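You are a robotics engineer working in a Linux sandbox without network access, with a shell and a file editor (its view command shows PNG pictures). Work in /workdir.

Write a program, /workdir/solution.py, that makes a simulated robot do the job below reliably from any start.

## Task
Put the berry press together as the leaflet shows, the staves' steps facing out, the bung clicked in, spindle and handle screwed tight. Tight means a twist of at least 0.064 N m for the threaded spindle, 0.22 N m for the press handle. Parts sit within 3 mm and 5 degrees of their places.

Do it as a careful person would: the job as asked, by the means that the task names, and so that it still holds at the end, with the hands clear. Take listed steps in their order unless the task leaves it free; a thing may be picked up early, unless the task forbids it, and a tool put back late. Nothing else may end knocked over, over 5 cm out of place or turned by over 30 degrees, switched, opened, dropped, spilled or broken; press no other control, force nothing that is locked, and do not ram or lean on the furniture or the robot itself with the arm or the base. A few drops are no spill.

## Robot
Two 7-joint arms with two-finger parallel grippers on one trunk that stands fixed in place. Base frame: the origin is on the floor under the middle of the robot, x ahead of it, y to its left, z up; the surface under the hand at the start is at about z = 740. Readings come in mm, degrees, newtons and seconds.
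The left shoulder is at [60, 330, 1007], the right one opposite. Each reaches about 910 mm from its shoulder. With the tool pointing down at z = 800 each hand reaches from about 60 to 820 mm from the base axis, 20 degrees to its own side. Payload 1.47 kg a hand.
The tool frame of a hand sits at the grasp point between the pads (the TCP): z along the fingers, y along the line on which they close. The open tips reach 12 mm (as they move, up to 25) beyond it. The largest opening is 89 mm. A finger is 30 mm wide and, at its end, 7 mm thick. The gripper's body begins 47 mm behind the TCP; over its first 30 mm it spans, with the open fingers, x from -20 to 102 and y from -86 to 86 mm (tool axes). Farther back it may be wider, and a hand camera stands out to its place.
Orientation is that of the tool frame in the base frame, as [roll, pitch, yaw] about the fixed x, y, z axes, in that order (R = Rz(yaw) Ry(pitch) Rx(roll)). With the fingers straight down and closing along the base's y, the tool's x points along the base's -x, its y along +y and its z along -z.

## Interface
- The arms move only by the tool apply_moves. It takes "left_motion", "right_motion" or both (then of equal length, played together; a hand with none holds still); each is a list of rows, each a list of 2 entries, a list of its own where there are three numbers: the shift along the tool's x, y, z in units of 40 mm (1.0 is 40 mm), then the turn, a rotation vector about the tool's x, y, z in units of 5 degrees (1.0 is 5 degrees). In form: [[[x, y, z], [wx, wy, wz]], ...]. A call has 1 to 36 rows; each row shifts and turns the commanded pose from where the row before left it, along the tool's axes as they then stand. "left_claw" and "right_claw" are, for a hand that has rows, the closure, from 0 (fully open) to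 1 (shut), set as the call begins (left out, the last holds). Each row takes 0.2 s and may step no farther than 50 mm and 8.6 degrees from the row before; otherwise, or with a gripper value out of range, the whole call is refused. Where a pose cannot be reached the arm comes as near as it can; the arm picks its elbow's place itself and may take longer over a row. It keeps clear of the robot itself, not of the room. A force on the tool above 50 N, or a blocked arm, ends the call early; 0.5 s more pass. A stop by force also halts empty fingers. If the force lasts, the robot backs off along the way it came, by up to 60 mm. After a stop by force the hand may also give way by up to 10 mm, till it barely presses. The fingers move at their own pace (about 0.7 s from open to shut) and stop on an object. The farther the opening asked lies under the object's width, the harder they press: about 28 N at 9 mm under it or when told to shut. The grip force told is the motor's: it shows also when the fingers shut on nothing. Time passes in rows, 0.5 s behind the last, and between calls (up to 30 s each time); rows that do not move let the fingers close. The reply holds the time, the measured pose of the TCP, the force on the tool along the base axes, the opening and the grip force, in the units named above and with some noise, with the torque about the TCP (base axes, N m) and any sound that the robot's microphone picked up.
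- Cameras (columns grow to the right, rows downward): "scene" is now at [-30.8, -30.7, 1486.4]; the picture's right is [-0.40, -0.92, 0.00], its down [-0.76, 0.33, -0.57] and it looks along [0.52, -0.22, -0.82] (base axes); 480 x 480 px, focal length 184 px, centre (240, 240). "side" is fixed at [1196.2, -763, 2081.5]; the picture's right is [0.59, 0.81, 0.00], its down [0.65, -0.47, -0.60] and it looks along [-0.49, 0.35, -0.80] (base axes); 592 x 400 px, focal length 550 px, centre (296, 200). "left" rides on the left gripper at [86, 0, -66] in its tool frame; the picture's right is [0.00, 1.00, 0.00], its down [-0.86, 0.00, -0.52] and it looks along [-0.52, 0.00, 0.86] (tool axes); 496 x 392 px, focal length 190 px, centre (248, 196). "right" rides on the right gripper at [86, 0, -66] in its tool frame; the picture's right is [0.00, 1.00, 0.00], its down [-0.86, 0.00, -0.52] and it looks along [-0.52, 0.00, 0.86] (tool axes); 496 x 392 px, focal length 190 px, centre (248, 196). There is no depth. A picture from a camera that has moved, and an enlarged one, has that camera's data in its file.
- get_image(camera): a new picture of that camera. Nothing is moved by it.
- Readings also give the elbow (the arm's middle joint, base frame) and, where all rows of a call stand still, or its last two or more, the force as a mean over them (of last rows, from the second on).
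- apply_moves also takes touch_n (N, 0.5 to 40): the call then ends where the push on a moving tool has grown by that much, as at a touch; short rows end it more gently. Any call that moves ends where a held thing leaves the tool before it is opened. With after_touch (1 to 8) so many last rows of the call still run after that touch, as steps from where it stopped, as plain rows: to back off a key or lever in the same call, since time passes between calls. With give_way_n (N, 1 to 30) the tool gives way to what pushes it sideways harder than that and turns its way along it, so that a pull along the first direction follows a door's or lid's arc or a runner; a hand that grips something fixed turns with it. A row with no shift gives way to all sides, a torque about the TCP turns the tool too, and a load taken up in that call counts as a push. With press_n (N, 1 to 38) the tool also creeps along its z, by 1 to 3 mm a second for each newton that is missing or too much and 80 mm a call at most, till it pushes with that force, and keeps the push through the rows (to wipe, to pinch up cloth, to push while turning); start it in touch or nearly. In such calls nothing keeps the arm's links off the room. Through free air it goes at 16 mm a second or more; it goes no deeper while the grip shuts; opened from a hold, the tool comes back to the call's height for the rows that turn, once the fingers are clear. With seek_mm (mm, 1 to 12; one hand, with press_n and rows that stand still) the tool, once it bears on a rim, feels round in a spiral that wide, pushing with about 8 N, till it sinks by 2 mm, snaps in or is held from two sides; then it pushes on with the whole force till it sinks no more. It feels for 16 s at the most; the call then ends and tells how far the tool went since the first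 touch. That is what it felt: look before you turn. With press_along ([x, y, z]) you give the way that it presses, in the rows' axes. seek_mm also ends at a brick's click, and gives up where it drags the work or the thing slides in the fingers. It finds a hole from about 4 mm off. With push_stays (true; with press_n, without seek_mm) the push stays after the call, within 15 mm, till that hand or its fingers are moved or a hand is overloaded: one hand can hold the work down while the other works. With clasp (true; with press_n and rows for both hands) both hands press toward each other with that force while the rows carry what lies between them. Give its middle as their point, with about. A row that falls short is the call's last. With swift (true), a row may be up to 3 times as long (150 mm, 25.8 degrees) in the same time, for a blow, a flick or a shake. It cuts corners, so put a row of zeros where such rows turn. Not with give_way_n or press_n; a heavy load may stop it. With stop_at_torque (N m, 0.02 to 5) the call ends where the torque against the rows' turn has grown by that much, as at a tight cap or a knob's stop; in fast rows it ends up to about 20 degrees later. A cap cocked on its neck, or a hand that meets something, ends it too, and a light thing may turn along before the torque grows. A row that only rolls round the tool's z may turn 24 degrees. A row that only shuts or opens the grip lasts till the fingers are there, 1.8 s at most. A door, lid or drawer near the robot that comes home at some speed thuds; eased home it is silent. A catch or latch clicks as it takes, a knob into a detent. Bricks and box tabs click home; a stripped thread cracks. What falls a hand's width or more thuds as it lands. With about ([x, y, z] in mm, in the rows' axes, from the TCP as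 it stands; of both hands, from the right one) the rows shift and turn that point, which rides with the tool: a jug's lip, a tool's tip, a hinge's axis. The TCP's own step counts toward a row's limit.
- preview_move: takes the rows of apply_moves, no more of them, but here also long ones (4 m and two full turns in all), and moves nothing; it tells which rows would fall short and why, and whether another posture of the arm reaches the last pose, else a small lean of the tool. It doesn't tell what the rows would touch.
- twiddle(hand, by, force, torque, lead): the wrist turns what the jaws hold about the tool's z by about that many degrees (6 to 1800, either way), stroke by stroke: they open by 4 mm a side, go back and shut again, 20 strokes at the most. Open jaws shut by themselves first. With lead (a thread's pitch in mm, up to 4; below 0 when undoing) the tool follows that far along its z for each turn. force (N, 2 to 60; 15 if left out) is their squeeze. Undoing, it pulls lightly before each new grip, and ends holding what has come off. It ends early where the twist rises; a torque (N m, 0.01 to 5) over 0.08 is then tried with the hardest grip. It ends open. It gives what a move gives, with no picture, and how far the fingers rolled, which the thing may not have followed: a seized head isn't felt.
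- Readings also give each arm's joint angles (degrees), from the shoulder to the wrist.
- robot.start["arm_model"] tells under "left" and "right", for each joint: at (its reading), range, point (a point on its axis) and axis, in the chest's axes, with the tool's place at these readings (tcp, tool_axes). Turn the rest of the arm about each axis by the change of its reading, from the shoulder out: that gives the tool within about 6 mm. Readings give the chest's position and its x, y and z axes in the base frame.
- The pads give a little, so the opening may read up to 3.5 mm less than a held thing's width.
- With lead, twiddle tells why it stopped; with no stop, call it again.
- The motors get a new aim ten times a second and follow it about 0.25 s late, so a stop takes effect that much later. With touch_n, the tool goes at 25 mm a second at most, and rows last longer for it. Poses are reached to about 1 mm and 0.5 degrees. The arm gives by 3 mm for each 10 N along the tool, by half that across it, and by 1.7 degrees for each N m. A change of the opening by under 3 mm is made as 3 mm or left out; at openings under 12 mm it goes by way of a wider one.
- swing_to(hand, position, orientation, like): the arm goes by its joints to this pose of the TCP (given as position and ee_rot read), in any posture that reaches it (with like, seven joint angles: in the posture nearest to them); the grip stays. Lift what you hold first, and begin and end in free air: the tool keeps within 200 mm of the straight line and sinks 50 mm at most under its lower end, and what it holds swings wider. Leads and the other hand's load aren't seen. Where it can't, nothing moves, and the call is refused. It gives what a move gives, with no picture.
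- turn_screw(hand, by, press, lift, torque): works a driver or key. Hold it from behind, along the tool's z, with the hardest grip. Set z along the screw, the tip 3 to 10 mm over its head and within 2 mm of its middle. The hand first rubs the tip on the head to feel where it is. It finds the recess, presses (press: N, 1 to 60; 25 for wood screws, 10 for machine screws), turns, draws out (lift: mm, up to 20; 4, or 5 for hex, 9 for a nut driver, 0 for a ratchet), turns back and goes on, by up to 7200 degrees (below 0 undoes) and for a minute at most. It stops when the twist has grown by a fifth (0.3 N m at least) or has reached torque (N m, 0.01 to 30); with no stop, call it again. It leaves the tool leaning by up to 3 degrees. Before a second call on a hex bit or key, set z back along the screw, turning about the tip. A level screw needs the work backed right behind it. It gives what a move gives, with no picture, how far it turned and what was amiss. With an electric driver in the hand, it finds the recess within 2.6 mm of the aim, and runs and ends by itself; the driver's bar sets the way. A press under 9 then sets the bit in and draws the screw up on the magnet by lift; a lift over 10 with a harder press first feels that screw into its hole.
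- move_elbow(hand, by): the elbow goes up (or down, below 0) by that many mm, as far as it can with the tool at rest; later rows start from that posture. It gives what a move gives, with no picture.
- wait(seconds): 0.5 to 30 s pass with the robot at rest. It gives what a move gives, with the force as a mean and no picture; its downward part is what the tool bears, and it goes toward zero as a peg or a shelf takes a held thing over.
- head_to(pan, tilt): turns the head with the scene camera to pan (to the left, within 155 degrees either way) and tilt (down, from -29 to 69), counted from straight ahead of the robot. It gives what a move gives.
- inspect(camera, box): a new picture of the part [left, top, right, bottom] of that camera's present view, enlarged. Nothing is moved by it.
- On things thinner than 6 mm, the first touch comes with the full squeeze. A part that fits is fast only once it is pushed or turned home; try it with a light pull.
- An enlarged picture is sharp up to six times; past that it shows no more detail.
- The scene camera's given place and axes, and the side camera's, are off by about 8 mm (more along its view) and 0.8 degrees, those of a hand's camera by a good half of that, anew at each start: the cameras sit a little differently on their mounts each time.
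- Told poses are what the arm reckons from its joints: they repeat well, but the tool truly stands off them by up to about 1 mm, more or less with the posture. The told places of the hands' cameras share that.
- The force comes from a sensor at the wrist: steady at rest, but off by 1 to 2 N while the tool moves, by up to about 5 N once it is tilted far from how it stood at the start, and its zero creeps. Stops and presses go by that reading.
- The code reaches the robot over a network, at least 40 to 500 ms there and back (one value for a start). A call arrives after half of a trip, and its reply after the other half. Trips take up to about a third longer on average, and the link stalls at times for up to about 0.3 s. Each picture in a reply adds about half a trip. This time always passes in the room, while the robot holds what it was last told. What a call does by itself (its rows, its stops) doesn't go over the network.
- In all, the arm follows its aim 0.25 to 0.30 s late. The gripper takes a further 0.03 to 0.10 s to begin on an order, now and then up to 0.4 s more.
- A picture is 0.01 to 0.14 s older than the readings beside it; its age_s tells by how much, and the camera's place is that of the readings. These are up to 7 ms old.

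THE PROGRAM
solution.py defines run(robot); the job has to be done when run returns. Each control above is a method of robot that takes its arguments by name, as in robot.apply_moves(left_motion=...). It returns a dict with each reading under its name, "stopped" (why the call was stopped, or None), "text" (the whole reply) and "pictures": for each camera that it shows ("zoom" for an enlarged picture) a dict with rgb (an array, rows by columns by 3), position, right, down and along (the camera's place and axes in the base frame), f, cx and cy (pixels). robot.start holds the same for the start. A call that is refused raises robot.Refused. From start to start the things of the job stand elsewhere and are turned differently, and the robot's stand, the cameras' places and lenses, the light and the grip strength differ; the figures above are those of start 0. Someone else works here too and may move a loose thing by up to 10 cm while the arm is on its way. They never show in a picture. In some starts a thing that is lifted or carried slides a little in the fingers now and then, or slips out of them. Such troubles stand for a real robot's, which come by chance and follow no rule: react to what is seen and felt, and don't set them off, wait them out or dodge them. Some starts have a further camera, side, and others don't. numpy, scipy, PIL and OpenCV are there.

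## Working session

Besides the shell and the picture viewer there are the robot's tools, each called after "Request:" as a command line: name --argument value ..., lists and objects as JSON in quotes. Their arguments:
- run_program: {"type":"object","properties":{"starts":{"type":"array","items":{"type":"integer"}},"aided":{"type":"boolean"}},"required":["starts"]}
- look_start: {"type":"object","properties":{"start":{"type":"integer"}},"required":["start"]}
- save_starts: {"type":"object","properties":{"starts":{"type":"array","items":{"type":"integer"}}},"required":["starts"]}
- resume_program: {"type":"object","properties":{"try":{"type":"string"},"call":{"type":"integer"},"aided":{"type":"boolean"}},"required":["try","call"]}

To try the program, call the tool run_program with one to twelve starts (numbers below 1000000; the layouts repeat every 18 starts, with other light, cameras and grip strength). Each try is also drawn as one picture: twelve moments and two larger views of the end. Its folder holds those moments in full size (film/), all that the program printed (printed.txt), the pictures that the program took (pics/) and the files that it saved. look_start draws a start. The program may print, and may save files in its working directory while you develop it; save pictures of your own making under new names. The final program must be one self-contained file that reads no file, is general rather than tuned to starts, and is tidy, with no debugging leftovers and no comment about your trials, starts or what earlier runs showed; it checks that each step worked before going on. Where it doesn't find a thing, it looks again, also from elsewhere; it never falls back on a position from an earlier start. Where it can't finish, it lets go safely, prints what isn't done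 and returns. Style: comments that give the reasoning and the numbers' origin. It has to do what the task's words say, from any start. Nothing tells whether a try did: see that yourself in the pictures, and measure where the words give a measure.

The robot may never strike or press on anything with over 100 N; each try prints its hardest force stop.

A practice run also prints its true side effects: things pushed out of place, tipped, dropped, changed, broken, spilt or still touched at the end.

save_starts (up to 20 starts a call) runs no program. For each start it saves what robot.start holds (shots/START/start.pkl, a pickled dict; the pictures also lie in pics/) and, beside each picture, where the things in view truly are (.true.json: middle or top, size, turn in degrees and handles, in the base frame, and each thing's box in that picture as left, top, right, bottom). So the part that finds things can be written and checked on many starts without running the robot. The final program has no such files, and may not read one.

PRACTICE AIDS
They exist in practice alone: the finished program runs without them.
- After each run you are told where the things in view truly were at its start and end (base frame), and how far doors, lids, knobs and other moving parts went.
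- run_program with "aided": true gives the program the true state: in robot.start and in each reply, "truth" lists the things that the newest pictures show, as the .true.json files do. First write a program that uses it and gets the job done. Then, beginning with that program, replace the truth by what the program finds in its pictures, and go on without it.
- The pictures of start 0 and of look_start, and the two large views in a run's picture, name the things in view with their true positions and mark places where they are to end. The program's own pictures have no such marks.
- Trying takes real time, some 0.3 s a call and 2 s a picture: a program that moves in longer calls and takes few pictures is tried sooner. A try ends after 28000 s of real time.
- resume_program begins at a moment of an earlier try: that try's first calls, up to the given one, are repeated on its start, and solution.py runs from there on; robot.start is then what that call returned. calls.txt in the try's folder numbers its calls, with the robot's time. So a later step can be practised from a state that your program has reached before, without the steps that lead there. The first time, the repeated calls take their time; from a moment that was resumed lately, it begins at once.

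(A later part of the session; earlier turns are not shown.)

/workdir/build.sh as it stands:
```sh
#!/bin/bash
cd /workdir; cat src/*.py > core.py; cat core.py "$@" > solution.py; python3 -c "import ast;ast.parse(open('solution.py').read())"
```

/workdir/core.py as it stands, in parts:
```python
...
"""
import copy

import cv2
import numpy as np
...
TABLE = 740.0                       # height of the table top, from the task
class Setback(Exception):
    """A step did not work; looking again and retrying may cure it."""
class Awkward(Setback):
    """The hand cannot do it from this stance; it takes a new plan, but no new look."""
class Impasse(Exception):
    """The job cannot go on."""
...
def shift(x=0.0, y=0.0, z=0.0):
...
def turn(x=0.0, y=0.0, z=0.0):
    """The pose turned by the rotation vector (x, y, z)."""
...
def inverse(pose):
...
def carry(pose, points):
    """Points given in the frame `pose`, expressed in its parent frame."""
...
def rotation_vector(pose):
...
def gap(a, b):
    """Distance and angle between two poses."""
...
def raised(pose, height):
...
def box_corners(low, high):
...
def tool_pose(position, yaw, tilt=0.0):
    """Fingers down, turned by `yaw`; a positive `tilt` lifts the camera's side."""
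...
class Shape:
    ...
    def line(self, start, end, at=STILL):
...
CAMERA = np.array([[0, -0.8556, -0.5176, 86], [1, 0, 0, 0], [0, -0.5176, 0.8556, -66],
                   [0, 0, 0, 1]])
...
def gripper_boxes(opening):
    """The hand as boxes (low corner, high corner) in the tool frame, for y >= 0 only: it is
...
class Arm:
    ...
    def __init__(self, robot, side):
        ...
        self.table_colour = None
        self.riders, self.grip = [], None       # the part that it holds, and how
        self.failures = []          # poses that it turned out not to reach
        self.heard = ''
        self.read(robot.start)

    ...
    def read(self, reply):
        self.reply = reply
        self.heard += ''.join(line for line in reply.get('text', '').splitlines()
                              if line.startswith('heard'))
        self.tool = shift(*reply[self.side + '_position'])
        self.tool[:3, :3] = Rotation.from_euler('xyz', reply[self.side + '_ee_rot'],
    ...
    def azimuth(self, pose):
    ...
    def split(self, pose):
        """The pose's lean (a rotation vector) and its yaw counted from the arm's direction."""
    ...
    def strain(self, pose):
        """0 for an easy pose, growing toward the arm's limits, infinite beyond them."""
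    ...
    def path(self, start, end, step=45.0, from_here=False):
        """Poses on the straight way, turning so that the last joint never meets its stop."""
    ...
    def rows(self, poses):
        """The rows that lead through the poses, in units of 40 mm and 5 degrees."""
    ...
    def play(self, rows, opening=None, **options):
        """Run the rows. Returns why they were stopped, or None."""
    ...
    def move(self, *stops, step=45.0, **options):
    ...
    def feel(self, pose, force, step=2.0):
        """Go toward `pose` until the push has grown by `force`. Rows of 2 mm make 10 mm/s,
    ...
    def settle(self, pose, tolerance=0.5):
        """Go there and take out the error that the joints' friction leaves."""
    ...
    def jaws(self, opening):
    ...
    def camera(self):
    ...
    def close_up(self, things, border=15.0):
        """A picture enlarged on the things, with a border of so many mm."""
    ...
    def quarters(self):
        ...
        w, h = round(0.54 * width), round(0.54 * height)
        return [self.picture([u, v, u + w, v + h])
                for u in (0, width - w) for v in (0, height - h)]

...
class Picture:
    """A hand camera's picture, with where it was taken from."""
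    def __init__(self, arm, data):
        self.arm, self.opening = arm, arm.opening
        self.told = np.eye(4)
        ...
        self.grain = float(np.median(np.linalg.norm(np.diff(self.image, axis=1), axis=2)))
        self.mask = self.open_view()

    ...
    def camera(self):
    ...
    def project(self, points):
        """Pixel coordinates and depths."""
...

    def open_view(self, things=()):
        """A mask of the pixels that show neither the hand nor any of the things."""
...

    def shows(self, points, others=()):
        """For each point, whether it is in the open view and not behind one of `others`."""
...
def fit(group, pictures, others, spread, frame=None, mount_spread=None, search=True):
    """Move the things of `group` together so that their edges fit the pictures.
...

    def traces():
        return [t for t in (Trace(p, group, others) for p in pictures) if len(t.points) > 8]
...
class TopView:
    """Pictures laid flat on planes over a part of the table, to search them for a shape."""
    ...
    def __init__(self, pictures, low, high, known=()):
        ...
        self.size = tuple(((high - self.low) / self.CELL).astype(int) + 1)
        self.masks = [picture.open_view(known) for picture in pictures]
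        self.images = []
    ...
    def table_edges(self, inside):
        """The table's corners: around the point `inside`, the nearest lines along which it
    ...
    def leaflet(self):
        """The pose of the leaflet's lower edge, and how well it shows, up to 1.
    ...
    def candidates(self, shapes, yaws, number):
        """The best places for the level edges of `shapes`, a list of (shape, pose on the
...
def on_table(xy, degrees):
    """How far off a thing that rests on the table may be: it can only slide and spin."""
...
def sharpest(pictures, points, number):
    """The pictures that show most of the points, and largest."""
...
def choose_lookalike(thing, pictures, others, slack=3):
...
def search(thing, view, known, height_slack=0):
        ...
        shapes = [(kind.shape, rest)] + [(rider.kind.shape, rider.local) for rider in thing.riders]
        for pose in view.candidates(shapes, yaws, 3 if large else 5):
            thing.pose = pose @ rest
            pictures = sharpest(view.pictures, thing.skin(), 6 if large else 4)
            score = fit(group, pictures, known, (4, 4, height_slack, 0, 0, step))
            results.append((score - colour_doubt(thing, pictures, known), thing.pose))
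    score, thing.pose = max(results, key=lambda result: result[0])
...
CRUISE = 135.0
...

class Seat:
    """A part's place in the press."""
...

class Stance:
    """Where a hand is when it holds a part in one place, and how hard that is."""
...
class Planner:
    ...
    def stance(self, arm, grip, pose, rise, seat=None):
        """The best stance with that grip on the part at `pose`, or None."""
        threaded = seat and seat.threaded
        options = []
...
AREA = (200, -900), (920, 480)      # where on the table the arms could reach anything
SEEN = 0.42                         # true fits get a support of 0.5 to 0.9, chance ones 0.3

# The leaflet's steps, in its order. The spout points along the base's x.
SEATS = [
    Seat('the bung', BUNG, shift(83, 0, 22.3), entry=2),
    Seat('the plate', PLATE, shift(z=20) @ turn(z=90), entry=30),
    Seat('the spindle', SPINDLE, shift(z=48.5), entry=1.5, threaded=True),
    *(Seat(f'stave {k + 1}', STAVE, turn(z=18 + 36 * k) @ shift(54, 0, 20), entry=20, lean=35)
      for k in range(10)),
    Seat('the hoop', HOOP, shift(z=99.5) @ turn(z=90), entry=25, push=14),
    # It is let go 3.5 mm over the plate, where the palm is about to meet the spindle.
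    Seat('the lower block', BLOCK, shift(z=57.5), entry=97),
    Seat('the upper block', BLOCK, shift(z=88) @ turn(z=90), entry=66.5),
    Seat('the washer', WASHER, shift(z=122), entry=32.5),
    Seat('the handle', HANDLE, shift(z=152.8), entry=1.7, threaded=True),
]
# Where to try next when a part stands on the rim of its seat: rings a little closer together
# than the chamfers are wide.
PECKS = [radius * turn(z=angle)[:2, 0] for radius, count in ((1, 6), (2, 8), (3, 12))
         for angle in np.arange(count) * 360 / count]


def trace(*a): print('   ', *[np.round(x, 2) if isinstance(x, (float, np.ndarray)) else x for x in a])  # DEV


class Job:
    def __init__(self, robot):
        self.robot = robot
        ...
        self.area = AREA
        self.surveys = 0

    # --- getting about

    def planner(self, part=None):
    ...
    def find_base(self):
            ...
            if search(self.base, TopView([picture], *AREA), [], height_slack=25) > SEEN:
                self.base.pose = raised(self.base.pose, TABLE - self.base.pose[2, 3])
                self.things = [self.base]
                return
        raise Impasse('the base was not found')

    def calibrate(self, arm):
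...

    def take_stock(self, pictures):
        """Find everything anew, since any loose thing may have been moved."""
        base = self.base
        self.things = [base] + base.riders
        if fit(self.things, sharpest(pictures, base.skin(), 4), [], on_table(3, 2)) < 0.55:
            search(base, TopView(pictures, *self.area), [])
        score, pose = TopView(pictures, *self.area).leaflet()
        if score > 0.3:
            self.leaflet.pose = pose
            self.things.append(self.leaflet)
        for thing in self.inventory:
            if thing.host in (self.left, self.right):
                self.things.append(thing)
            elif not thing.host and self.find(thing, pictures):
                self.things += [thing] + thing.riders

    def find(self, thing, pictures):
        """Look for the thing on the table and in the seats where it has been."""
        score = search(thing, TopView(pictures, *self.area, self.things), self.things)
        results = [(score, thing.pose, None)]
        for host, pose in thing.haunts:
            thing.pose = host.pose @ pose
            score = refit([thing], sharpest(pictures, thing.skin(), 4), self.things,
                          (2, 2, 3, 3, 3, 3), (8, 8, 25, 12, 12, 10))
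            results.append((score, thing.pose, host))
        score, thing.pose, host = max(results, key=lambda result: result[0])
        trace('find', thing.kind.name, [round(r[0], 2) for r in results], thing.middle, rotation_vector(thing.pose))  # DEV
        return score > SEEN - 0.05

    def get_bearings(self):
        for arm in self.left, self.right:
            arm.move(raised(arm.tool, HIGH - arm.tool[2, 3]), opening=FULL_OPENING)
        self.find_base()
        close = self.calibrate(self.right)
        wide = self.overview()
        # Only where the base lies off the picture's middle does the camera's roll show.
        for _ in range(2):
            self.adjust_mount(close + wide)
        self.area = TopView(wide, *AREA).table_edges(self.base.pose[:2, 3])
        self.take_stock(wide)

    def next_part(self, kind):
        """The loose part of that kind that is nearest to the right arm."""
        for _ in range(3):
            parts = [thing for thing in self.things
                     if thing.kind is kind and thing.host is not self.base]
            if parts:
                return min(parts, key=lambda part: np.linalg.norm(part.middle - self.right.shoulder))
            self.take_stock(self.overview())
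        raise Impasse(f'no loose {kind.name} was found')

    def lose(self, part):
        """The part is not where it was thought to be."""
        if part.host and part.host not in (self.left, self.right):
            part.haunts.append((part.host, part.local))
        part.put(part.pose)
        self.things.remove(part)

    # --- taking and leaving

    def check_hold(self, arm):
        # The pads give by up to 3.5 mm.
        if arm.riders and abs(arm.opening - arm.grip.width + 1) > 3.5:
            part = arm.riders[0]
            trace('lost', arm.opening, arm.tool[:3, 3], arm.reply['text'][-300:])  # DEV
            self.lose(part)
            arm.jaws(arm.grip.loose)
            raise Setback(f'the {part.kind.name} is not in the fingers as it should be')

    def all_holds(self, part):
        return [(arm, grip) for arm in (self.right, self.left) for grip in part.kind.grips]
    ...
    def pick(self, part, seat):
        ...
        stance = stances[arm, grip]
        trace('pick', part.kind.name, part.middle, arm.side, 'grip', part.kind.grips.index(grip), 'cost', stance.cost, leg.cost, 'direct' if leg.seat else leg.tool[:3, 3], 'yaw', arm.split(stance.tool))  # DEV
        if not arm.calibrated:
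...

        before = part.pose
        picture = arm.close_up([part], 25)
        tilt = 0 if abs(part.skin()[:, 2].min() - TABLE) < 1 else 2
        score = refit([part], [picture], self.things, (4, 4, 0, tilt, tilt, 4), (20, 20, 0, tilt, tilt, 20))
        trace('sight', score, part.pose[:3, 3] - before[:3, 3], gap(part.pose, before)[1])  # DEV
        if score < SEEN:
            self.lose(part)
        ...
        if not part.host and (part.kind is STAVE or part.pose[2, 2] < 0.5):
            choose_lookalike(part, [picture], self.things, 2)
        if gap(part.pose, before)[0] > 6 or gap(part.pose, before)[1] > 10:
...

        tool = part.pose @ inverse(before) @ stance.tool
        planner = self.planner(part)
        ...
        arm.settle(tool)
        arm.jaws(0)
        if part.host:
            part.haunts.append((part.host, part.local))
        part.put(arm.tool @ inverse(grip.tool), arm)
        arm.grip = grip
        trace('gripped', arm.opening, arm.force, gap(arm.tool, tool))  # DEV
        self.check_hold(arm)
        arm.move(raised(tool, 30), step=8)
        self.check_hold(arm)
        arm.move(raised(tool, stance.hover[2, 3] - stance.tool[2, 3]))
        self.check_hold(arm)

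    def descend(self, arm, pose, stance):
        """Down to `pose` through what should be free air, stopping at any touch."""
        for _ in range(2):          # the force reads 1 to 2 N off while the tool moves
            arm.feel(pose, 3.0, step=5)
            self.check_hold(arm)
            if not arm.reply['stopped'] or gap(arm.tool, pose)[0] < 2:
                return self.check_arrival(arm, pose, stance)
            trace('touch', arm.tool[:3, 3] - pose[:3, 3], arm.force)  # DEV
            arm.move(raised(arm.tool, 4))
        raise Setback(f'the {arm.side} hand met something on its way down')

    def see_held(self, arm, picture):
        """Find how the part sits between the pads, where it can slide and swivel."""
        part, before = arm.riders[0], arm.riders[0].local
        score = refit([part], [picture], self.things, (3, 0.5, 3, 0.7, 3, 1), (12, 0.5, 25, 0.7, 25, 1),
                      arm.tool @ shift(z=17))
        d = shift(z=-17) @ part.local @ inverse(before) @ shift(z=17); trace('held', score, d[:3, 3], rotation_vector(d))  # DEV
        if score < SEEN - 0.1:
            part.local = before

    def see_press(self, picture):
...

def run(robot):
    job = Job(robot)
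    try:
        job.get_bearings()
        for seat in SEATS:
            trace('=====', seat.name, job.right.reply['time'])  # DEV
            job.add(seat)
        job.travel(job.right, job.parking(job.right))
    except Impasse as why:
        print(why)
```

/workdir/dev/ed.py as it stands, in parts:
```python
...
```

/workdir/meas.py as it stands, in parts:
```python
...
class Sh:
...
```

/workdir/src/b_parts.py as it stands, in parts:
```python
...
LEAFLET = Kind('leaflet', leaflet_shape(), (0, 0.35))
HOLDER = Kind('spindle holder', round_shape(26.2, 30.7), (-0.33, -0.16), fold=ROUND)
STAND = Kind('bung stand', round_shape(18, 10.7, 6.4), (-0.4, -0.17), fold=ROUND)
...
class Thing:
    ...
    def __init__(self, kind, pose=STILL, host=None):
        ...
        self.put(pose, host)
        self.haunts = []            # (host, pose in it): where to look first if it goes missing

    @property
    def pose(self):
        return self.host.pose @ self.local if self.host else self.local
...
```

View /tmp/a.png

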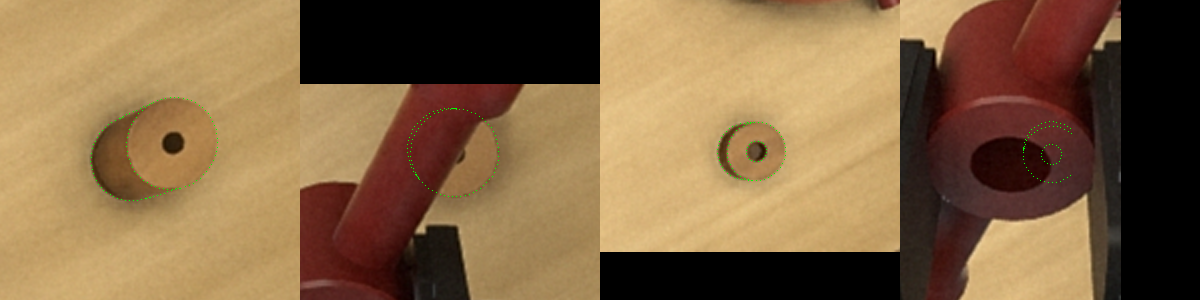

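```bash
cd /workdir
cat > /tmp/e.py <<'E'
import sys;sys.path.insert(0,'/workdir/dev')
from ed import *
sub(B,"round_shape(26.2, 30.7), (-0.33","round_shape(26.2, 30.7, 6.5), (-0.33")
sub(B,"""        self.haunts = []            # (host, pose in it): where to look first if it goes missing
""","""        self.haunts = []            # (host, pose in it): where to look first if it goes missing
        self.decoys = []            # where it seemed to be from afar, but was not
""")
cut(D,"        self.mask = self.open_view()","    @property\n    def camera",'''        self.mask = np.ones(self.image.shape[:2], np.uint8)
        tool = self.told @ inverse(CAMERA)
        self.mask = self.covered(carry(tool, box_corners(low - 1, high + 1) * (1, side, 1))
                                 for low, high in gripper_boxes(arm.opening)[:6]
                                 for side in (1, -1))

''')
sub(D,"self.arm, self.opening = arm, arm.opening","self.arm = arm")
cut(D,"    def open_view(self","    def shows(",'''    def covered(self, bodies):
        """The mask of usable pixels, less those of some convex bodies given by their corners."""
        mask = self.mask.copy()
        for corners in bodies:
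            pixels, depths = self.project(corners)
            if depths.min() > 1:
                outline = cv2.convexHull(np.clip(pixels, -3e4, 3e4).astype(np.int32))
                cv2.fillConvexPoly(mask, outline, 0)
        return cv2.erode(mask, np.ones((5, 5), np.uint8), borderValue=0)

    def without(self, things):
        """The mask of the pixels that show neither the hand nor any of the things."""
        return self.covered(carry(thing.pose, corners) for thing in things
                            for corners, _ in thing.kind.shape.solids)

''')
sub(D,"picture.open_view(known)","picture.without(known)")
sub(D,"""            thing.pose = pose @ rest
            pictures = sharpest""","""            thing.pose = pose @ rest
            if any(np.linalg.norm(thing.middle - decoy) < 8 for decoy in thing.decoys):
                continue
            pictures = sharpest""")
sub(D,"view.candidates(shapes, yaws, 3 if large else 5)","view.candidates(shapes, yaws, (3 if large else 5) + len(thing.decoys))")
open(D,'a').write('''

def correct_depth(thing, picture, point, axis, error):
    """One camera tells directions ten times better than distances. So where the thing is known
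    to lie `error` mm less far along `axis` than it was fitted, move it along the line of sight
    through `point`, which leaves that point where the picture shows it."""
    ray = point - picture.camera[:3, 3]
    thing.pose = shift(*-error * ray / (ray @ axis)) @ thing.pose
''')
sub(C,"""        return [self.picture([u, v, u + w, v + h])
                for u in (0, width - w) for v in (0, height - h)]""","""        pictures = [self.picture([u, v, u + w, v + h])
                    for u in (0, width - w) for v in (0, height - h)]
        for picture in pictures:
            picture.mask = picture.without(self.riders)
        return pictures""")
sub(C,"""        self.riders, self.grip = [], None       # the part that it holds, and how
""","""        self.riders, self.grip = [], None       # the part that it holds, and how
        self.grasp = 0.0            # the opening with which it took that part
""")
sub(C,"""        self.heard = ''
""","""        self.sounds = []
""")
cut(C,"        self.heard += ","        self.tool = shift","""        for line in reply.get('text', '').splitlines():
            if line.startswith('heard'):
                self.sounds += re.findall(r'\\w+', line)[1:]
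""")
sub(A,"import copy\n","import copy\nimport re\n")

cut(F,"# The leaflet's steps","def trace",'''# The leaflet's steps, in its order. The spout points along the base's x.
SEATS = [
    Seat('the bung', BUNG, shift(83, 0, 22.3), entry=2),
    Seat('the plate', PLATE, shift(z=20) @ turn(z=90), entry=30),
    Seat('the spindle', SPINDLE, shift(z=48.5), entry=1.5,
         thread=Thread(hold=88, width=11.5, pitch=1.25, torque=0.11, home=41.5, top=113)),
    *(Seat(f'stave {k + 1}', STAVE, turn(z=18 + 36 * k) @ shift(54, 0, 20), entry=19.5, lean=35)
      for k in range(10)),
    # The hoop sits snugly: the last 21 mm take about 6 N.
    Seat('the hoop', HOOP, shift(z=99.5) @ turn(z=90), entry=25, push=14),
    # This one is let go 3.5 mm over the plate, where the palm is about to meet the spindle.
    Seat('the lower block', BLOCK, shift(z=57.5), entry=97, drop=3.5),
    Seat('the upper block', BLOCK, shift(z=88) @ turn(z=90), entry=66.5),
    Seat('the washer', WASHER, shift(z=122), entry=32.5),
    Seat('the handle', HANDLE, shift(z=152.8), entry=1.7,
         thread=Thread(hold=22.5, width=28, pitch=4, torque=0.30, home=133.2, top=26)),
]
# Where to aim when a part keeps standing on the rim of its seat. The tightest seats, those of
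# the staves, catch within 1 mm, so no place inside the outer ring is farther from an aim.
PECKS = [radius * turn(z=angle)[:2, 0] for radius, count in ((0, 1), (1.4, 6), (2.8, 10))
         for angle in np.arange(count) * 360 / count]
PAUSE = [[[0, 0, 0], [0, 0, 0]]] * 4        # rows that stand still, for a push to build up


''')
cut(E,"class Seat:","class Stance",'''# How a part is screwed on. The fingertips hold it `hold` mm over its underside, where it is
# `width` wide. `torque` is well over what the task calls tight and well under what strips the
# thread. Its underside ends at the height `home` in the base, its top `top` mm above that.
Thread = namedtuple('Thread', 'hold width pitch torque home top')


class Seat:
    """A part's place in the press."""

    def __init__(self, name, kind, pose, entry, push=6.0, lean=8.0, drop=0.0, thread=None):
        """`pose` is where the hand lets go, in the base's frame. `entry` is how far above that
        the part meets the rim that guides it, `push` the force to get it down from there,
        `lean` how far the hand may lean, and `drop` how far the part sinks once let go."""
        self.name, self.kind, self.pose, self.thread = name, kind, pose, thread
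        self.entry, self.push, self.lean, self.drop = entry, push, lean, drop


''')
sub(E,"threaded = seat and seat.threaded","threaded = seat and seat.thread")
sub(A,"import re\n","import re\nfrom collections import namedtuple\n")

cut(F,"    def take_stock(","    def get_bearings",'''    def take_stock(self, pictures):
        """Check where everything is, since any loose thing may have been moved."""
        base, known = self.base, self.things
        self.things = [base] + base.riders

        def confirmed(thing):
            return fit([thing] + thing.riders, sharpest(pictures, thing.skin(), 4), known,
                       on_table(3, 2)) > SURE

        exact = base.pose
        if confirmed(base) or search(base, TopView(pictures, *self.area), []) < SURE:
            base.pose = exact
        score, pose = TopView(pictures, *self.area).leaflet()
        if score > 0.3:             # it shows with 0.6 to 0.9
            self.leaflet.pose = pose
        if score > 0.3 or self.leaflet in known:
            self.things.append(self.leaflet)
        loose = [thing for thing in self.inventory if not thing.host]
        for thing in loose:
            if thing in known and confirmed(thing):
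                self.things += [thing] + thing.riders
        for thing in loose:
            if thing not in self.things and self.find(thing, pictures):
                self.things += [thing] + thing.riders
        self.things += self.left.riders + self.right.riders

    def find(self, thing, pictures):
        """Look for the thing on the table and in the seats where it has been."""
        score = search(thing, TopView(pictures, *self.area, self.things), self.things)
        results = [(score, thing.pose)]
        for host, pose in thing.haunts:
            thing.pose = host.pose @ pose
            score = refit([thing], sharpest(pictures, thing.skin(), 4), self.things,
                          (2, 2, 1, 1, 1, 3), (8, 8, 25, 12, 12, 10))
            results.append((score, thing.pose))
        score, thing.pose = max(results, key=lambda result: result[0])
        trace('find', thing.kind.name, [float(round(r[0], 2)) for r in results], thing.middle, rotation_vector(thing.pose))  # DEV
        return score > SEEN - 0.05

''')
sub(F,"SEEN = 0.42                         # true fits get a support of 0.5 to 0.9, chance ones 0.3\n","""# True fits get a support of 0.5 to 0.9. Chance ones get 0.3, the best of a wide search 0.5.
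SEEN, SURE = 0.42, 0.55
""")
sub(F,"""        self.area = TopView(wide, *AREA).table_edges(self.base.pose[:2, 3])
        self.take_stock(wide)
""","""        self.base.pose = raised(self.base.pose, TABLE - self.base.pose[2, 3])
        self.area = TopView(wide, *AREA).table_edges(self.base.pose[:2, 3])
        self.take_stock(wide)
        return True
""")
cut(F,"    def next_part(","    # --- taking and",'''    def next_part(self, kind):
        """The loose part of that kind that is nearest to the right arm."""
        parts = [thing for thing in self.things
                 if thing.kind is kind and thing.host is not self.base]
        if not parts:
            raise Setback(f'no loose {kind.name} is in sight')
        return min(parts, key=lambda part: np.linalg.norm(part.middle - self.right.shoulder))

    def take_out(self, part, pose, arm=None):
        """The part leaves its rack, holder or seat, which is noted as a place to look for it."""
        if isinstance(part.host, Thing):
            part.haunts = [haunt for haunt in part.haunts if haunt[0] is not part.host]
            part.haunts.append((part.host, part.local))
        part.put(pose, arm)

    def lose(self, part):
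        """The part is not where it was thought to be."""
        self.take_out(part, part.pose)
        self.things.remove(part)

''')
cut(F,"    def check_hold(","    def all_holds",'''    def check_hold(self, arm):
        if arm.riders and arm.opening < 0.4 * arm.grasp:
            part = arm.riders[0]
            trace('lost', arm.opening, arm.tool[:3, 3], arm.reply['text'][-300:])  # DEV
            self.lose(part)
            raise Setback(f'the {part.kind.name} has slipped out of the fingers')

''')
cut(F,"        before = part.pose\n        picture = arm.close_up([part], 25)","        tool = part.pose @ inverse(before)",'''        before = part.pose
        self.sight(arm, part)
        if gap(part.pose, before)[0] > 6 or gap(part.pose, before)[1] > 10:
            raise Awkward(f'the {part.kind.name} lies otherwise than it seemed')

''')
cut(F,"        arm.jaws(0)\n        if part.host:","    def descend",'''        arm.jaws(0)
        trace('gripped', arm.opening, arm.force, gap(arm.tool, tool))  # DEV
        if abs(arm.opening + 1 - grip.width) > 3.5:         # the pads give by up to 3.5 mm
            arm.jaws(opening)
            self.lose(part)
            raise Setback(f'the fingers did not get the {part.kind.name}')
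        self.take_out(part, arm.tool @ inverse(grip.tool), arm)
        arm.grip, arm.grasp = grip, arm.opening
        arm.move(raised(tool, 30), step=8)
        self.check_hold(arm)
        arm.move(raised(tool, stance.hover[2, 3] - stance.tool[2, 3]))
        self.check_hold(arm)

    def sight(self, arm, part):
        """Locate the part from just above it."""
        before, picture = part.pose, arm.close_up([part], 25)
        upright = before[2, 2] > 0.5
        spin = 0 if upright and part.kind.fold == ROUND else 1
        # From above a lean is hard to see, so it is allowed for only where nothing else fits.
        free = 0 if abs(part.skin()[:, 2].min() - TABLE) < 1 else 1
        score = refit([part], [picture], self.things, (4, 4, 0, 0, 0, 4 * spin),
                      (20, 20, 0, 4 * free, 4 * free, 20 * spin))
        trace('sight', score, part.pose[:3, 3] - before[:3, 3], gap(part.pose, before)[1])  # DEV
        if part.kind is STAVE or not upright:
            score = choose_lookalike(part, [picture], self.things, 2, spin)
        if score < SEEN:
            part.pose = before
            part.decoys.append(part.middle)
            self.lose(part)
            raise Setback(f'the {part.kind.name} is not where it was')

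''')
sub(F,"choose_lookalike(part, [picture], self.things, 2, spin)","choose_lookalike(part, [picture], self.things, 2)")
cut(F,"    def see_held(","def run(robot)",'''    def see_held(self, arm):
        """Find how the part sits between the pads, where it can slide and swivel."""
        part = arm.riders[0]
        before, picture = part.pose, arm.close_up([part], 20)
        pads = arm.tool @ shift(z=17)
        score = refit([part], [picture], self.things, (2, 1, 3, 1, 2, 1), (10, 1, 25, 1, 25, 1),
                      pads)
        slide = (inverse(pads) @ part.pose @ inverse(before) @ pads)[2, 3]
        d = inverse(pads) @ part.pose @ inverse(before) @ pads; trace('held', score, d[:3, 3], rotation_vector(d))  # DEV
        if score < SEEN - 0.1:
            part.pose = before
        elif abs(slide) < 3.5:      # no more than the camera's error in depth
            foot = np.r_[part.middle[:2], part.skin()[:, 2].min()]
            correct_depth(part, picture, foot, arm.tool[:3, 2], slide)

    def see_press(self, arm):
        base = self.base
        before, picture = base.pose, arm.close_up([base])
        # The parts in it have play, so the base alone counts.
        score = refit([base], [picture], self.things, (2, 2, 2, 0, 0, 0.5), (15, 15, 2, 0, 0, 8),
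                      before)
        correct_depth(base, picture, base.middle, (0, 0, 1), base.pose[2, 3] - TABLE)
        trace('press', score, base.pose[:3, 3], rotation_vector(turn(z=180) @ base.pose)[2])  # DEV
        if score < SEEN:
            base.pose = before
            raise Setback('the base is not where it was')

    def deliver(self, arm, seat):
        """Bring the held part to its seat, or to a stop on the table. True if it is seated."""
        part = arm.riders[0]
        grip = copy.copy(arm.grip)
        grip.tool = inverse(part.local)
        stance = self.first_leg(part, {(arm, grip): 0}, seat)
        trace('deliver', 'seat' if stance.seat else stance.tool[:3, 3], stance.cost, *arm.split(stance.tool))  # DEV
        self.approach(stance)
        self.see_held(arm)
        goal = stance.part_pose
        tool = goal @ inverse(part.local)
        lean = np.degrees(np.arccos(np.clip(-tool[2, 2], -1, 1)))
        if (self.planner(part).spare(arm, tool, grip.loose) < -0.5 or arm.strain(tool) == np.inf
                or stance.seat and lean > seat.lean + 1):
            raise Awkward(f'the {part.kind.name} has shifted in the fingers')
        if stance.seat:
            self.insert(part, seat, inverse(self.base.pose) @ goal, stance)
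            self.finish(part, seat)
            return True
        arm.move(raised(tool, stance.hover[2, 3] - stance.tool[2, 3]))
        self.descend(arm, raised(tool, 8), stance)
        left = arm.feel(raised(tool, -4), 1.5, step=1.5) - 4
        trace('set down', left, arm.force)  # DEV
        self.check_hold(arm)
        self.release(arm, goal, None)
        arm.move(raised(arm.tool, 30), step=8)
        arm.move(raised(arm.tool, stance.hover[2, 3] - arm.tool[2, 3]))
        return False

    def release(self, arm, pose, host):
        arm.riders[0].put(pose, host)
        arm.jaws(arm.grip.loose)

    # --- setting in

    def insert(self, part, seat, local, stance):
        """Lower the held part into its seat, whose pose in the base's frame is `local`."""
        arm = self.right

        def tool(height, offset=(0, 0)):
            return shift(*offset, height) @ self.base.pose @ local @ inverse(part.local)

        part.haunts.append((self.base, raised(local, -seat.drop)))
        top = stance.hover[2, 3] - stance.tool[2, 3]
        arm.move(tool(top))
        self.see_press(arm)
        if top > seat.entry + 50:
            # Seen from close by, the base shares the errors with which the part was seen.
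            self.descend(arm, tool(seat.entry + 12), stance)
            self.see_press(arm)
        self.descend(arm, tool(seat.entry + 6), stance)
        free = arm.force[2]
        arm.sounds.clear()
        for offset in PECKS:
            aim = tool(seat.entry + 4, offset)
            if arm.tool[2, 3] < aim[2, 3] - 1:      # off the rim first, so as not to drag on it
                arm.move(raised(arm.tool, aim[2, 3] - arm.tool[2, 3]), step=8)
            arm.settle(aim, 0.3)
            left = arm.feel(tool(-2, offset), 2.5) - 2
            trace('insert', np.round(offset, 1), left, arm.force, arm.tool[:2, 3] - tool(0)[:2, 3])  # DEV
            if 1 < left < max(seat.entry - 2.2, 4) and not seat.thread:     # in, but rubbing
                left = arm.feel(tool(-0.5, offset), seat.push) - 0.5
                trace('pushed', left, arm.force)  # DEV
            self.check_hold(arm)
            if left < 4 and (not seat.thread or self.start_thread(part, free)):
                return self.release(arm, self.base.pose @ raised(local, -seat.drop), self.base)
        raise Setback(f'{seat.name} would not enter its seat')

    def finish(self, part, seat):
        """Fasten the part that was just let go, and make sure of it."""
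        arm = self.right
        if seat.thread:
            return self.screw(part, seat)
        self.withdraw(arm)
        if part.kind is HOOP:
            self.check_seated(part, seat, 6)
            self.level_hoop(part)
        self.check_seated(part, seat)
        if part.kind is BUNG:
            self.click(part)

    def misfit(self, part):
        """How far the part is off its place, as the right camera shows it now: the greater of
        its top's offset in mm and its turn in degrees."""
        expected, picture = part.pose, self.right.close_up([part], 20)
        top = 0, 0, part.kind.shape.skin[:, 2].max()
        spin = 0 if part.kind.fold == ROUND else 6
        score = fit([part], [picture], self.things, (3, 3, 5, 1, 1, spin))
        rise = (carry(part.pose, top) - carry(expected, top))[2]
        if abs(rise) < 7:           # no more than the error in depth from this far
            correct_depth(part, picture, carry(part.pose, top), (0, 0, 1), rise)
        offset = np.linalg.norm(carry(part.pose, top) - carry(expected, top))
        angle = abs(rotation_vector(inverse(expected) @ part.pose)).max()
        trace('seated', part.kind.name, score, rise, offset, rotation_vector(inverse(expected) @ part.pose))  # DEV
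        part.pose = expected
        return max(offset, 0.75 * angle) if score > SEEN else np.inf

    def check_seated(self, part, seat, tolerance=3.0):
        """Look whether the part is where it was left; in doubt, also from the other side."""
        arm = self.right
        if self.misfit(part) < tolerance:
            return
        for yaw in (130, 230):
            self.travel(arm, arm.aim(part.middle, 260, yaw + arm.azimuth(part.pose), 25))
            if self.misfit(part) < tolerance:
                return
        self.lose(part)
        raise Setback(f'{seat.name} does not sit as it should')

    def start_thread(self, part, free):
        """Turn the part by 200 degrees under a light push, so that it stays on when let go.
        True if it then resists a pull. `free` is what the tool bears with the part in the air."""
        arm = self.right
        down = (-arm.tool[2, :3]).tolist()
        arm.play(PAUSE, press_n=5, press_along=down)
        axis = shift(*part.pose[:3, 3])
        poses = [axis @ turn(z=-8 * k) @ inverse(axis) @ arm.tool for k in range(1, 26)]
        arm.play(arm.rows(poses), press_n=5, press_along=down, stop_at_torque=0.15)
        self.check_hold(arm)
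        here = arm.tool
        trace('rolled', arm.tool[:3, 3], arm.force, arm.reply['stopped'])  # DEV
        # The arm gives 3 mm for 10 N, so 4 mm turn the push into a pull of 5 N or more.
        arm.move(raised(here, 4), step=1)
        trace('pulled', arm.tool[2, 3] - here[2, 3], arm.force, free)  # DEV
        self.check_hold(arm)
        caught = arm.force[2] < free - 2.5
        if caught:
            arm.move(raised(arm.tool, -2.5))
        return caught

    def screw(self, part, seat):
        """Screw the part down until it is tight, and feel whether it has got all the way."""
        arm, thread = self.right, seat.thread
        tool = tool_pose(carry(part.pose, (0, 0, thread.hold + tip_length(thread.width) - 0.5)),
                         arm.split(arm.tool)[1] + arm.azimuth(arm.tool))
        arm.move(tool, step=5)
        arm.settle(tool)
        for _ in range(6):          # twice the turns that the thread is long
            reply = arm.read(self.robot.twiddle(hand='right', by=720, force=20,
                                                torque=thread.torque, lead=thread.pitch))
            trace('twiddle', arm.tool[:3, 3], reply['text'][-200:].split('\\n')[-3:])  # DEV
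            if 'torque asked for' in reply['text']:
                break
        else:
            raise Impasse(f'{seat.name} does not get tight')
        part.local = raised(part.local, thread.home - part.local[2, 3])
        self.withdraw(arm)
        left = self.touch(part, thread.top)
        self.withdraw(arm)
        if abs(left) > 3:
            raise Impasse(f'{seat.name} has seized {left:.0f} mm short of its place')

    def touch(self, part, height):
        """Put the shut fingertips on the part's top, which should be `height` over its
        underside. Returns how much higher it is."""
        arm = self.right
        planner = self.planner(part)
        tips = Grip((0, 0, height), 0, 0, 0)
        options = [planner.stance(arm, tips, part.pose @ turn(z=angle), 25) for angle in (0, 90)]
        if not any(options):
            raise Setback(f'the fingers cannot get at the {part.kind.name}')
        stance = min(filter(None, options), key=lambda option: option.cost)
        arm.jaws(0)
        self.approach(stance)
        left = arm.feel(raised(stance.tool, -5), 2.0) - 5
        trace('top', left, arm.force)  # DEV
        return left

    def click(self, bung):
        """Press the bung home with the shut fingers: open ones would slip on it at 28 N."""
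        arm = self.right

        def is_home():
            return [s for s in arm.sounds if s in ('snap', 'click', 'pop')][-1:] not in ([], ['pop'])

        self.touch(bung, 36)
        for force in (10, 18, 25, 30, 34, 38):      # push fits take 5 to 35 N
            if not is_home():
                arm.play(PAUSE, press_n=force)
                trace('click', force, arm.tool[:3, 3], arm.force, arm.sounds)  # DEV
        self.withdraw(arm)
        if not is_home():
            self.lose(bung)
            raise Setback('the bung did not click in')
        bung.local = raised(bung.local, -1.5)

    def level_hoop(self, hoop):
        """Pushed by one lug the snug hoop stays up on the other side, so push that down too."""
        arm = self.right
        here = carry(inverse(hoop.pose), arm.tool[:3, 3])
        tool = shift(*hoop.pose[:3, 0] * -2 * here[0]) @ arm.tool
        low = raised(tool, hoop.pose[2, 3] + 2 + 25.3 + 5 - tool[2, 3])
        arm.move(tool)
        arm.feel(low, 3.0, step=5)
        arm.settle(low)
        arm.jaws(0)
        rest = arm.force[2]
        for _ in range(8):
            arm.move(raised(low, arm.tool[2, 3] - 1.8 - low[2, 3]), step=3)
            trace('lug', arm.tool[:3, 3], arm.force)  # DEV
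            if arm.force[2] - rest > 10:
                break
        arm.jaws(28)
        self.withdraw(arm)

    # --- the whole

    def advance(self, seat):
        """The next move toward getting a part into that seat. True once it is in."""
        for arm in self.left, self.right:
            if arm.riders:
                return self.deliver(arm, seat)
        if self.part not in self.things or self.part.host is self.base:
            self.part = self.next_part(seat.kind)
        self.pick(self.part, seat)
        return False

    def persist(self, aim, step):
        """Repeat `step` until it returns True, with a new look around after each setback."""
        setbacks, unsure = 0, False
        for _ in range(40):
            try:
                if unsure and self.bearings:
                    self.take_stock(self.overview())
                unsure = False
                if step():
                    return
            except (Setback, self.robot.Refused) as why:
                print(f'Setback in {aim}: {why}.')
                for arm in self.left, self.right:
                    self.withdraw(arm)
                if not isinstance(why, Awkward):
                    unsure, setbacks = True, setbacks + 1
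                    if setbacks > 6:
                        break
        raise Impasse(f'{aim} did not succeed')

    def put_aside(self, arm):
        """Leave what the hand holds on a bare spot of the table."""
        part = arm.riders[0]
        for spot in self.planner(part).free_spots(part.pose):
            low = shift(*spot - part.middle[:2], TABLE - part.skin()[:, 2].min()) @ arm.tool
            hover = raised(low, CRUISE)
            if arm.strain(low) + arm.strain(hover) < np.inf:
                self.travel(arm, hover)
                arm.feel(raised(low, -10), 2.0, step=4)
                return self.release(arm, part.pose, None)

    def leave(self):
        """Let go of everything and take the hands away."""
        for arm in self.left, self.right:
            try:
                self.withdraw(arm)
                if arm.riders:
                    self.put_aside(arm)
                    self.withdraw(arm)
                self.fly(arm, self.parking(arm))
            except (Setback, self.robot.Refused) as why:
                print(f'The {arm.side} hand could not be put away: {why}.')


''')
cut(F,"def run(robot)",None,'''def run(robot):
    job, to_do = Job(robot), list(SEATS)
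    try:
        job.persist('finding the parts', job.get_bearings)
        while to_do:
            trace('=====', to_do[0].name, job.right.reply['time'])  # DEV
            job.persist(f'fitting {to_do[0].name}', lambda: job.advance(to_do[0]))
            to_do.pop(0)
        print('The press is together.')
    except Impasse as why:
        print(f'Giving up: {why}. Not done: {", ".join(seat.name for seat in to_do)}.')
    job.leave()
''')
sub(F,"""        self.surveys = 0
""","""        self.surveys = 0
        self.bearings = False       # whether the right camera is calibrated and the table known
        self.part = None            # the part that is being worked on
""")
sub(F,"""        self.take_stock(wide)
        return True
""","""        self.take_stock(wide)
        self.bearings = True
        return True
""")
sub(F,"raise Impasse('the base was not found')","raise Setback('the base is not in sight')")
sub(F,"def trace(*a): print('   ', *[np.round(x, 2) if isinstance(x, (float, np.ndarray)) else x for x in a])  # DEV","def trace(*a): np.set_printoptions(suppress=True); print('   ', *[np.round(x, 2) if isinstance(x, (float, np.ndarray, tuple)) else x for x in a], flush=True)  # DEV")
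E
python3 /tmp/e.py && cat > dev/rec.py <<'E'

# ---- dev only: record what was believed at each picture
import pickle
RAW=[];JOB=[]
_init=Picture.__init__
def _rec(self,arm,data):
    _init(self,arm,data);self.index=len(RAW);j=JOB[0]
    RAW.append(dict(data={k:v for k,v in data.items() if k!='rgb'},side=arm.side,opening=arm.opening,tool=arm.tool,mount=arm.mount,table=arm.table_colour,truth=arm.reply.get('truth'),time=arm.reply['time'],
        things=[(t.kind.name,t.pose,'hand' if isinstance(t.host,Arm) else t.host.kind.name if t.host else None) for t in j.things]))
    if len(RAW)%10==0: dump()
Picture.__init__=_rec
_jinit=Job.__init__
def _j(self,robot): _jinit(self,robot);JOB.append(self)
Job.__init__=_j
_trace=trace
def trace(*a): _trace('[%d]'%(len(RAW)-1),*a)
def dump(**kw): pickle.dump(dict(raw=RAW,**kw),open('shots.pkl','wb'))
import sys
class _Log:
    def __init__(s): s.f=open('log.txt','w')
    def write(s,t): s.f.write(t)
    def flush(s): s.f.flush()
E
cat > dev/main_dev.py <<'E'

_run=run
def run(robot):
    import traceback,time
    out=sys.stdout;sys.stdout=_Log()
    try: _run(robot)
    except Exception: traceback.print_exc(file=sys.stdout)
    finally:
        dump();print('cpu',time.process_time());sys.stdout.flush();sys.stdout=out
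        print(''.join(l[:150] for l in open('log.txt') if not l.startswith('    [') )[-700:])
E
./build.sh dev/rec.py dev/main_dev.py; sed -n 1,40p dev/t_plan.py; cat runs/022_start0/pics/015_zoom.json | head -c 600; ls runs/022_start0/pics | head -12
```

```text
from off import *
import os
class R:
    pass
for n in [int(a) for a in sys.argv[1:]]:
    r=R();r.start=pickle.load(open('/workdir/shots/%d/start.pkl'%n,'rb'))
    job=Job(r);K={k.name:k for k in (BASE,RACK,LEAFLET,HOLDER,STAND,BUNG,PLATE,SPINDLE,STAVE,HOOP,BLOCK,WASHER,HANDLE)}
    job.things=[Thing(K[name],pose) for name,pose in pickle.load(open('det%d.pkl'%n,'rb'))[1]]
    job.base=job.things[0];b=job.base.pose[:2,3];job.area=(b+(-249,-643),(915,b[1]+643))
    print('== start',n)
    for seat in SEATS[:int(os.environ.get('N',99))]:
        part=job.next_part(seat.kind);msg=''
        for leg in range(4):
            t0=time.time()
            st=job.planner(part).stances(job.all_holds(part),part.pose)
            try: leg=job.first_leg(part,{h:s.cost for h,s in st.items()},seat)
            except Setback as e: msg+=' FAIL %d holds'%len(st);break
            msg+=' | %s g%d %.1f %.1f %s %.0fs'%(leg.arm.side[0],part.kind.grips.index(leg.grip),st[leg.arm,leg.grip].cost,leg.cost,'' if leg.seat else leg.part_pose[:2,3].round(),time.time()-t0)
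            part.put(leg.part_pose)
            if leg.seat:break
        part.put(job.base.pose@seat.pose,job.base)
        if seat.kind is SPINDLE:part.local=shift(z=41.5)
        print('%-16s'%seat.name,msg)
{"position": [528.8, -228.1, 949.6], "right": [0.2087, -0.978, -0.0015], "down": [-0.8998, -0.1926, 0.3915], "along": [-0.3832, -0.0804, -0.9202], "f": 291.5, "cx": 247.2, "cy": 235.2, "age_s": 0.019}000_left.json
000_left.png
000_right.json
000_right.png
000_scene.json
000_scene.png
000_side.json
000_side.png
007_right.json
007_right.png
010_zoom.json
010_zoom.png
```

```bash
cd /workdir && python3 - <<'E'
import sys;sys.path.insert(0,'/workdir/dev')
from ed import *
sub(F,"'yaw', arm.split(stance.tool))","'yaw', *arm.split(stance.tool))")
E
./build.sh dev/rec.py dev/main_dev.py; cd dev;  V=1 timeout 500 python3 mock.py 8 > /tmp/o.txt 2>&1; cut -c1-160 /tmp/o.txt | head -30; echo ...; cut -c1-160 /tmp/o.txt | tail -52
```

```text
    ===== the bung 2.0
    pick bung [293.43 -75.29 748.55] right grip 5 cost 2.44 11.19 [ 363.88 -302.61  783.52] yaw [-31.94 -44.77  -0.  ] 92.77
    sight 0.8 [0. 0. 0.] 0.0
    gripped 17 [0 0 0] [0. 0.]
    deliver [ 363.88 -302.61  783.52] 11.19 [17.5  30.31  0.  ] 144.85
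    held 0.8 [-0.  0.  0.] [0. 0. 0.]
    set down 0.0 [0 0 0]
    pick bung [ 346.04 -292.31  758.  ] right grip 0 cost 0.3 0.52 direct yaw [-0.  0.  0.] 187.49
    sight 0.8 [0. 0. 0.] 0.0
    gripped 17 [0 0 0] [0. 0.]
    deliver seat 0.52 [-0.  0.  0.] 175.15
    held 0.8 [0. 0. 0.] [ 0. -0. -0.]
    press 0.8 [ 505.04 -199.31  740.  ] -0.0
    press 0.8 [ 505.04 -199.31  740.  ] -0.0
    insert [0. 0.] 0.0 [0 0 0] [0. 0.]
    seated bung 0.8 0.0 0.0 [ 0.  0. -0.]
    top 0.0 [0 0 0]
    click 10 [ 422.04 -199.31  823.  ] [0 0 0] []
    click 18 [ 422.04 -199.31  823.  ] [0 0 0] []
    click 25 [ 422.04 -199.31  823.  ] [0 0 0] ['snap']
    ===== the plate 74.7
    pick plate [ 320.45 -494.07  757.  ] right grip 0 cost 0.22 0.37 direct yaw [0. 0. 0.] 136.98
    sight 0.8 [0. 0. 0.] 0.0
    gripped 31 [0 0 0] [0. 0.]
    deliver seat 0.37 [-0.  0.  0.] 253.63
    held 0.8 [0. 0. 0.] [-0. -0.  0.]
    press 0.8 [ 505.04 -199.31  740.  ] -0.0
    press 0.8 [ 505.04 -199.31  740.  ] -0.0
    insert [0. 0.] 0.0 [0 0 0] [0. 0.]
    seated plate 0.8 0.0 0.0 [ 0. -0.  0.]
...
    lug [ 505.05 -121.31  859.12] [0 0 0]
    lug [ 505.05 -121.31  857.32] [0 0 0]
    seated hoop 0.8 0.0 0.0 [ 0. -0.  0.]
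    ===== the lower block 564.3
    pick block [332.6   -3.64 756.9 ] right grip 5 cost 2.14 3.14 direct yaw [-0.  0.  0.] 151.93
    sight 0.8 [0. 0. 0.] 0.0
    gripped 30 [0 0 0] [0. 0.]
    deliver seat 3.14 [0. 0. 0.] 163.63
    held 0.8 [0. 0. 0.] [ 0. -0. -0.]
    press 0.8 [ 505.04 -199.31  740.  ] -0.0
    insert [0. 0.] 2.0 [0 0 0] [0. 0.]
    pushed -0.5 [0 0 0]
    seated block 0.8 0.0 0.0 [-0.  0.  0.]
    ===== the upper block 596.9
    pick block [661.67 110.55 756.9 ] left grip 0 cost 0.34 8.79 [426.04   7.69 780.02] yaw [0. 0. 0.] 112.53
    sight 0.8 [0. 0. 0.] 0.0
    gripped 30 [0 0 0] [0. 0.]
    deliver [426.04   7.69 780.02] 8.79 [0. 0. 0.] 221.37
    held 0.8 [ 0.  0. -0.] [ 0.  0. -0.]
    set down 0.0 [0 0 0]
    pick block [426.04   7.69 756.9 ] right grip 0 cost 0.21 0.37 direct yaw [0. 0. 0.] 137.31
    sight 0.8 [0. 0. 0.] 0.0
    gripped 30 [0 0 0] [0. 0.]
    deliver seat 0.37 [-0.  0.  0.] 253.63
    held 0.8 [0. 0. 0.] [-0. -0.  0.]
    press 0.8 [ 505.04 -199.31  740.  ] -0.0
    insert [0. 0.] 2.0 [0 0 0] [0. 0.]
    pushed -0.5 [0 0 0]
    seated block 0.8 0.0 0.0 [ 0. -0.  0.]
    ===== the washer 665.0
    pick washer [ 656.55 -245.49  745.6 ] right grip 0 cost 1.39 0.37 direct yaw [-0.  0.  0.] 240.28
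    sight 0.8 [0. 0. 0.] 0.0
    gripped 41 [0 0 0] [0. 0.]
    deliver seat 0.37 [-0.  0.  0.] 253.63
    held 0.8 [0. 0. 0.] [ 0.  0. -0.]
    press 0.8 [ 505.04 -199.31  740.  ] -0.0
    insert [0. 0.] 0.0 [0 0 0] [0. 0.]
    seated washer 0.8 0.0 0.0 [ 0. -0.  0.]
    ===== the handle 688.2
    pick handle [317.11 122.91 753.  ] right grip 0 cost 0.24 0.37 direct yaw [-0. -0. -0.] 227.33
    sight 0.8 [0. 0. 0.] 0.0
    gripped 28 [0 0 0] [0. 0.]
    deliver seat 0.37 [-0.  0.  0.] 253.63
    held 0.8 [-0.  0.  0.] [-0.  0. -0.]
    press 0.8 [ 505.04 -199.31  740.  ] -0.0
    insert [0. 0.] 0.0 [0 0 0] [0. 0.]
    rolled [ 505.04 -199.31  923.87] [0 0 0] None
    pulled 4.0 [ 0  0 -5] 0
    twiddle [ 505.04 -199.31  939.87] ['stopped: the twist at the wrist rose to the torque asked for']
    top 0.0 [0 0 0]
The press is together.
start 8 calls 370 time 732 cpu 20
```

```bash
cd /workdir/dev; export OMP_NUM_THREADS=1 OPENBLAS_NUM_THREADS=1; (C=1 timeout 560 python3 mock.py 1 3 6 9 7 > /tmp/o1.txt 2>&1 &  C=1 timeout 560 python3 mock.py 12 13 2 5 > /tmp/o2.txt 2>&1; wait); cut -c1-160 /tmp/o1.txt /tmp/o2.txt | head -70
```

```text
   COLL right [ 535.7  -403.49  764.32] -1.450000000000614
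   COLL right [ 535.7  -403.49  762.82] -2.9500000000005002
The press is together.
start 1 calls 354 time 692 cpu 85
The press is together.
start 3 calls 369 time 740 cpu 29
The press is together.
start 6 calls 468 time 981 cpu 41
The press is together.
start 9 calls 467 time 985 cpu 38
The press is together.
start 7 calls 397 time 805 cpu 37
   COLL left [475.96 -52.07 767.6 ] -1.4499999999999318
   COLL left [475.96 -52.07 766.1 ] -2.949999999999818
   COLL right [ 685.62 -543.67  764.18] -1.1666666666667425
   COLL right [ 685.62 -543.67  762.85] -2.5000000000001137
The press is together.
start 12 calls 450 time 935 cpu 110
   COLL left [595.75   6.8  767.43] -1.6166666666664469
   COLL left [595.75   6.8  766.1 ] -2.949999999999932
The press is together.
start 13 calls 369 time 746 cpu 96
   COLL right [356.28  35.77 764.15] -1.6166666666665606
   COLL right [356.28  35.77 762.82] -2.949999999999818
The press is together.
start 2 calls 371 time 738 cpu 78
The press is together.
start 5 calls 356 time 712 cpu 26
```

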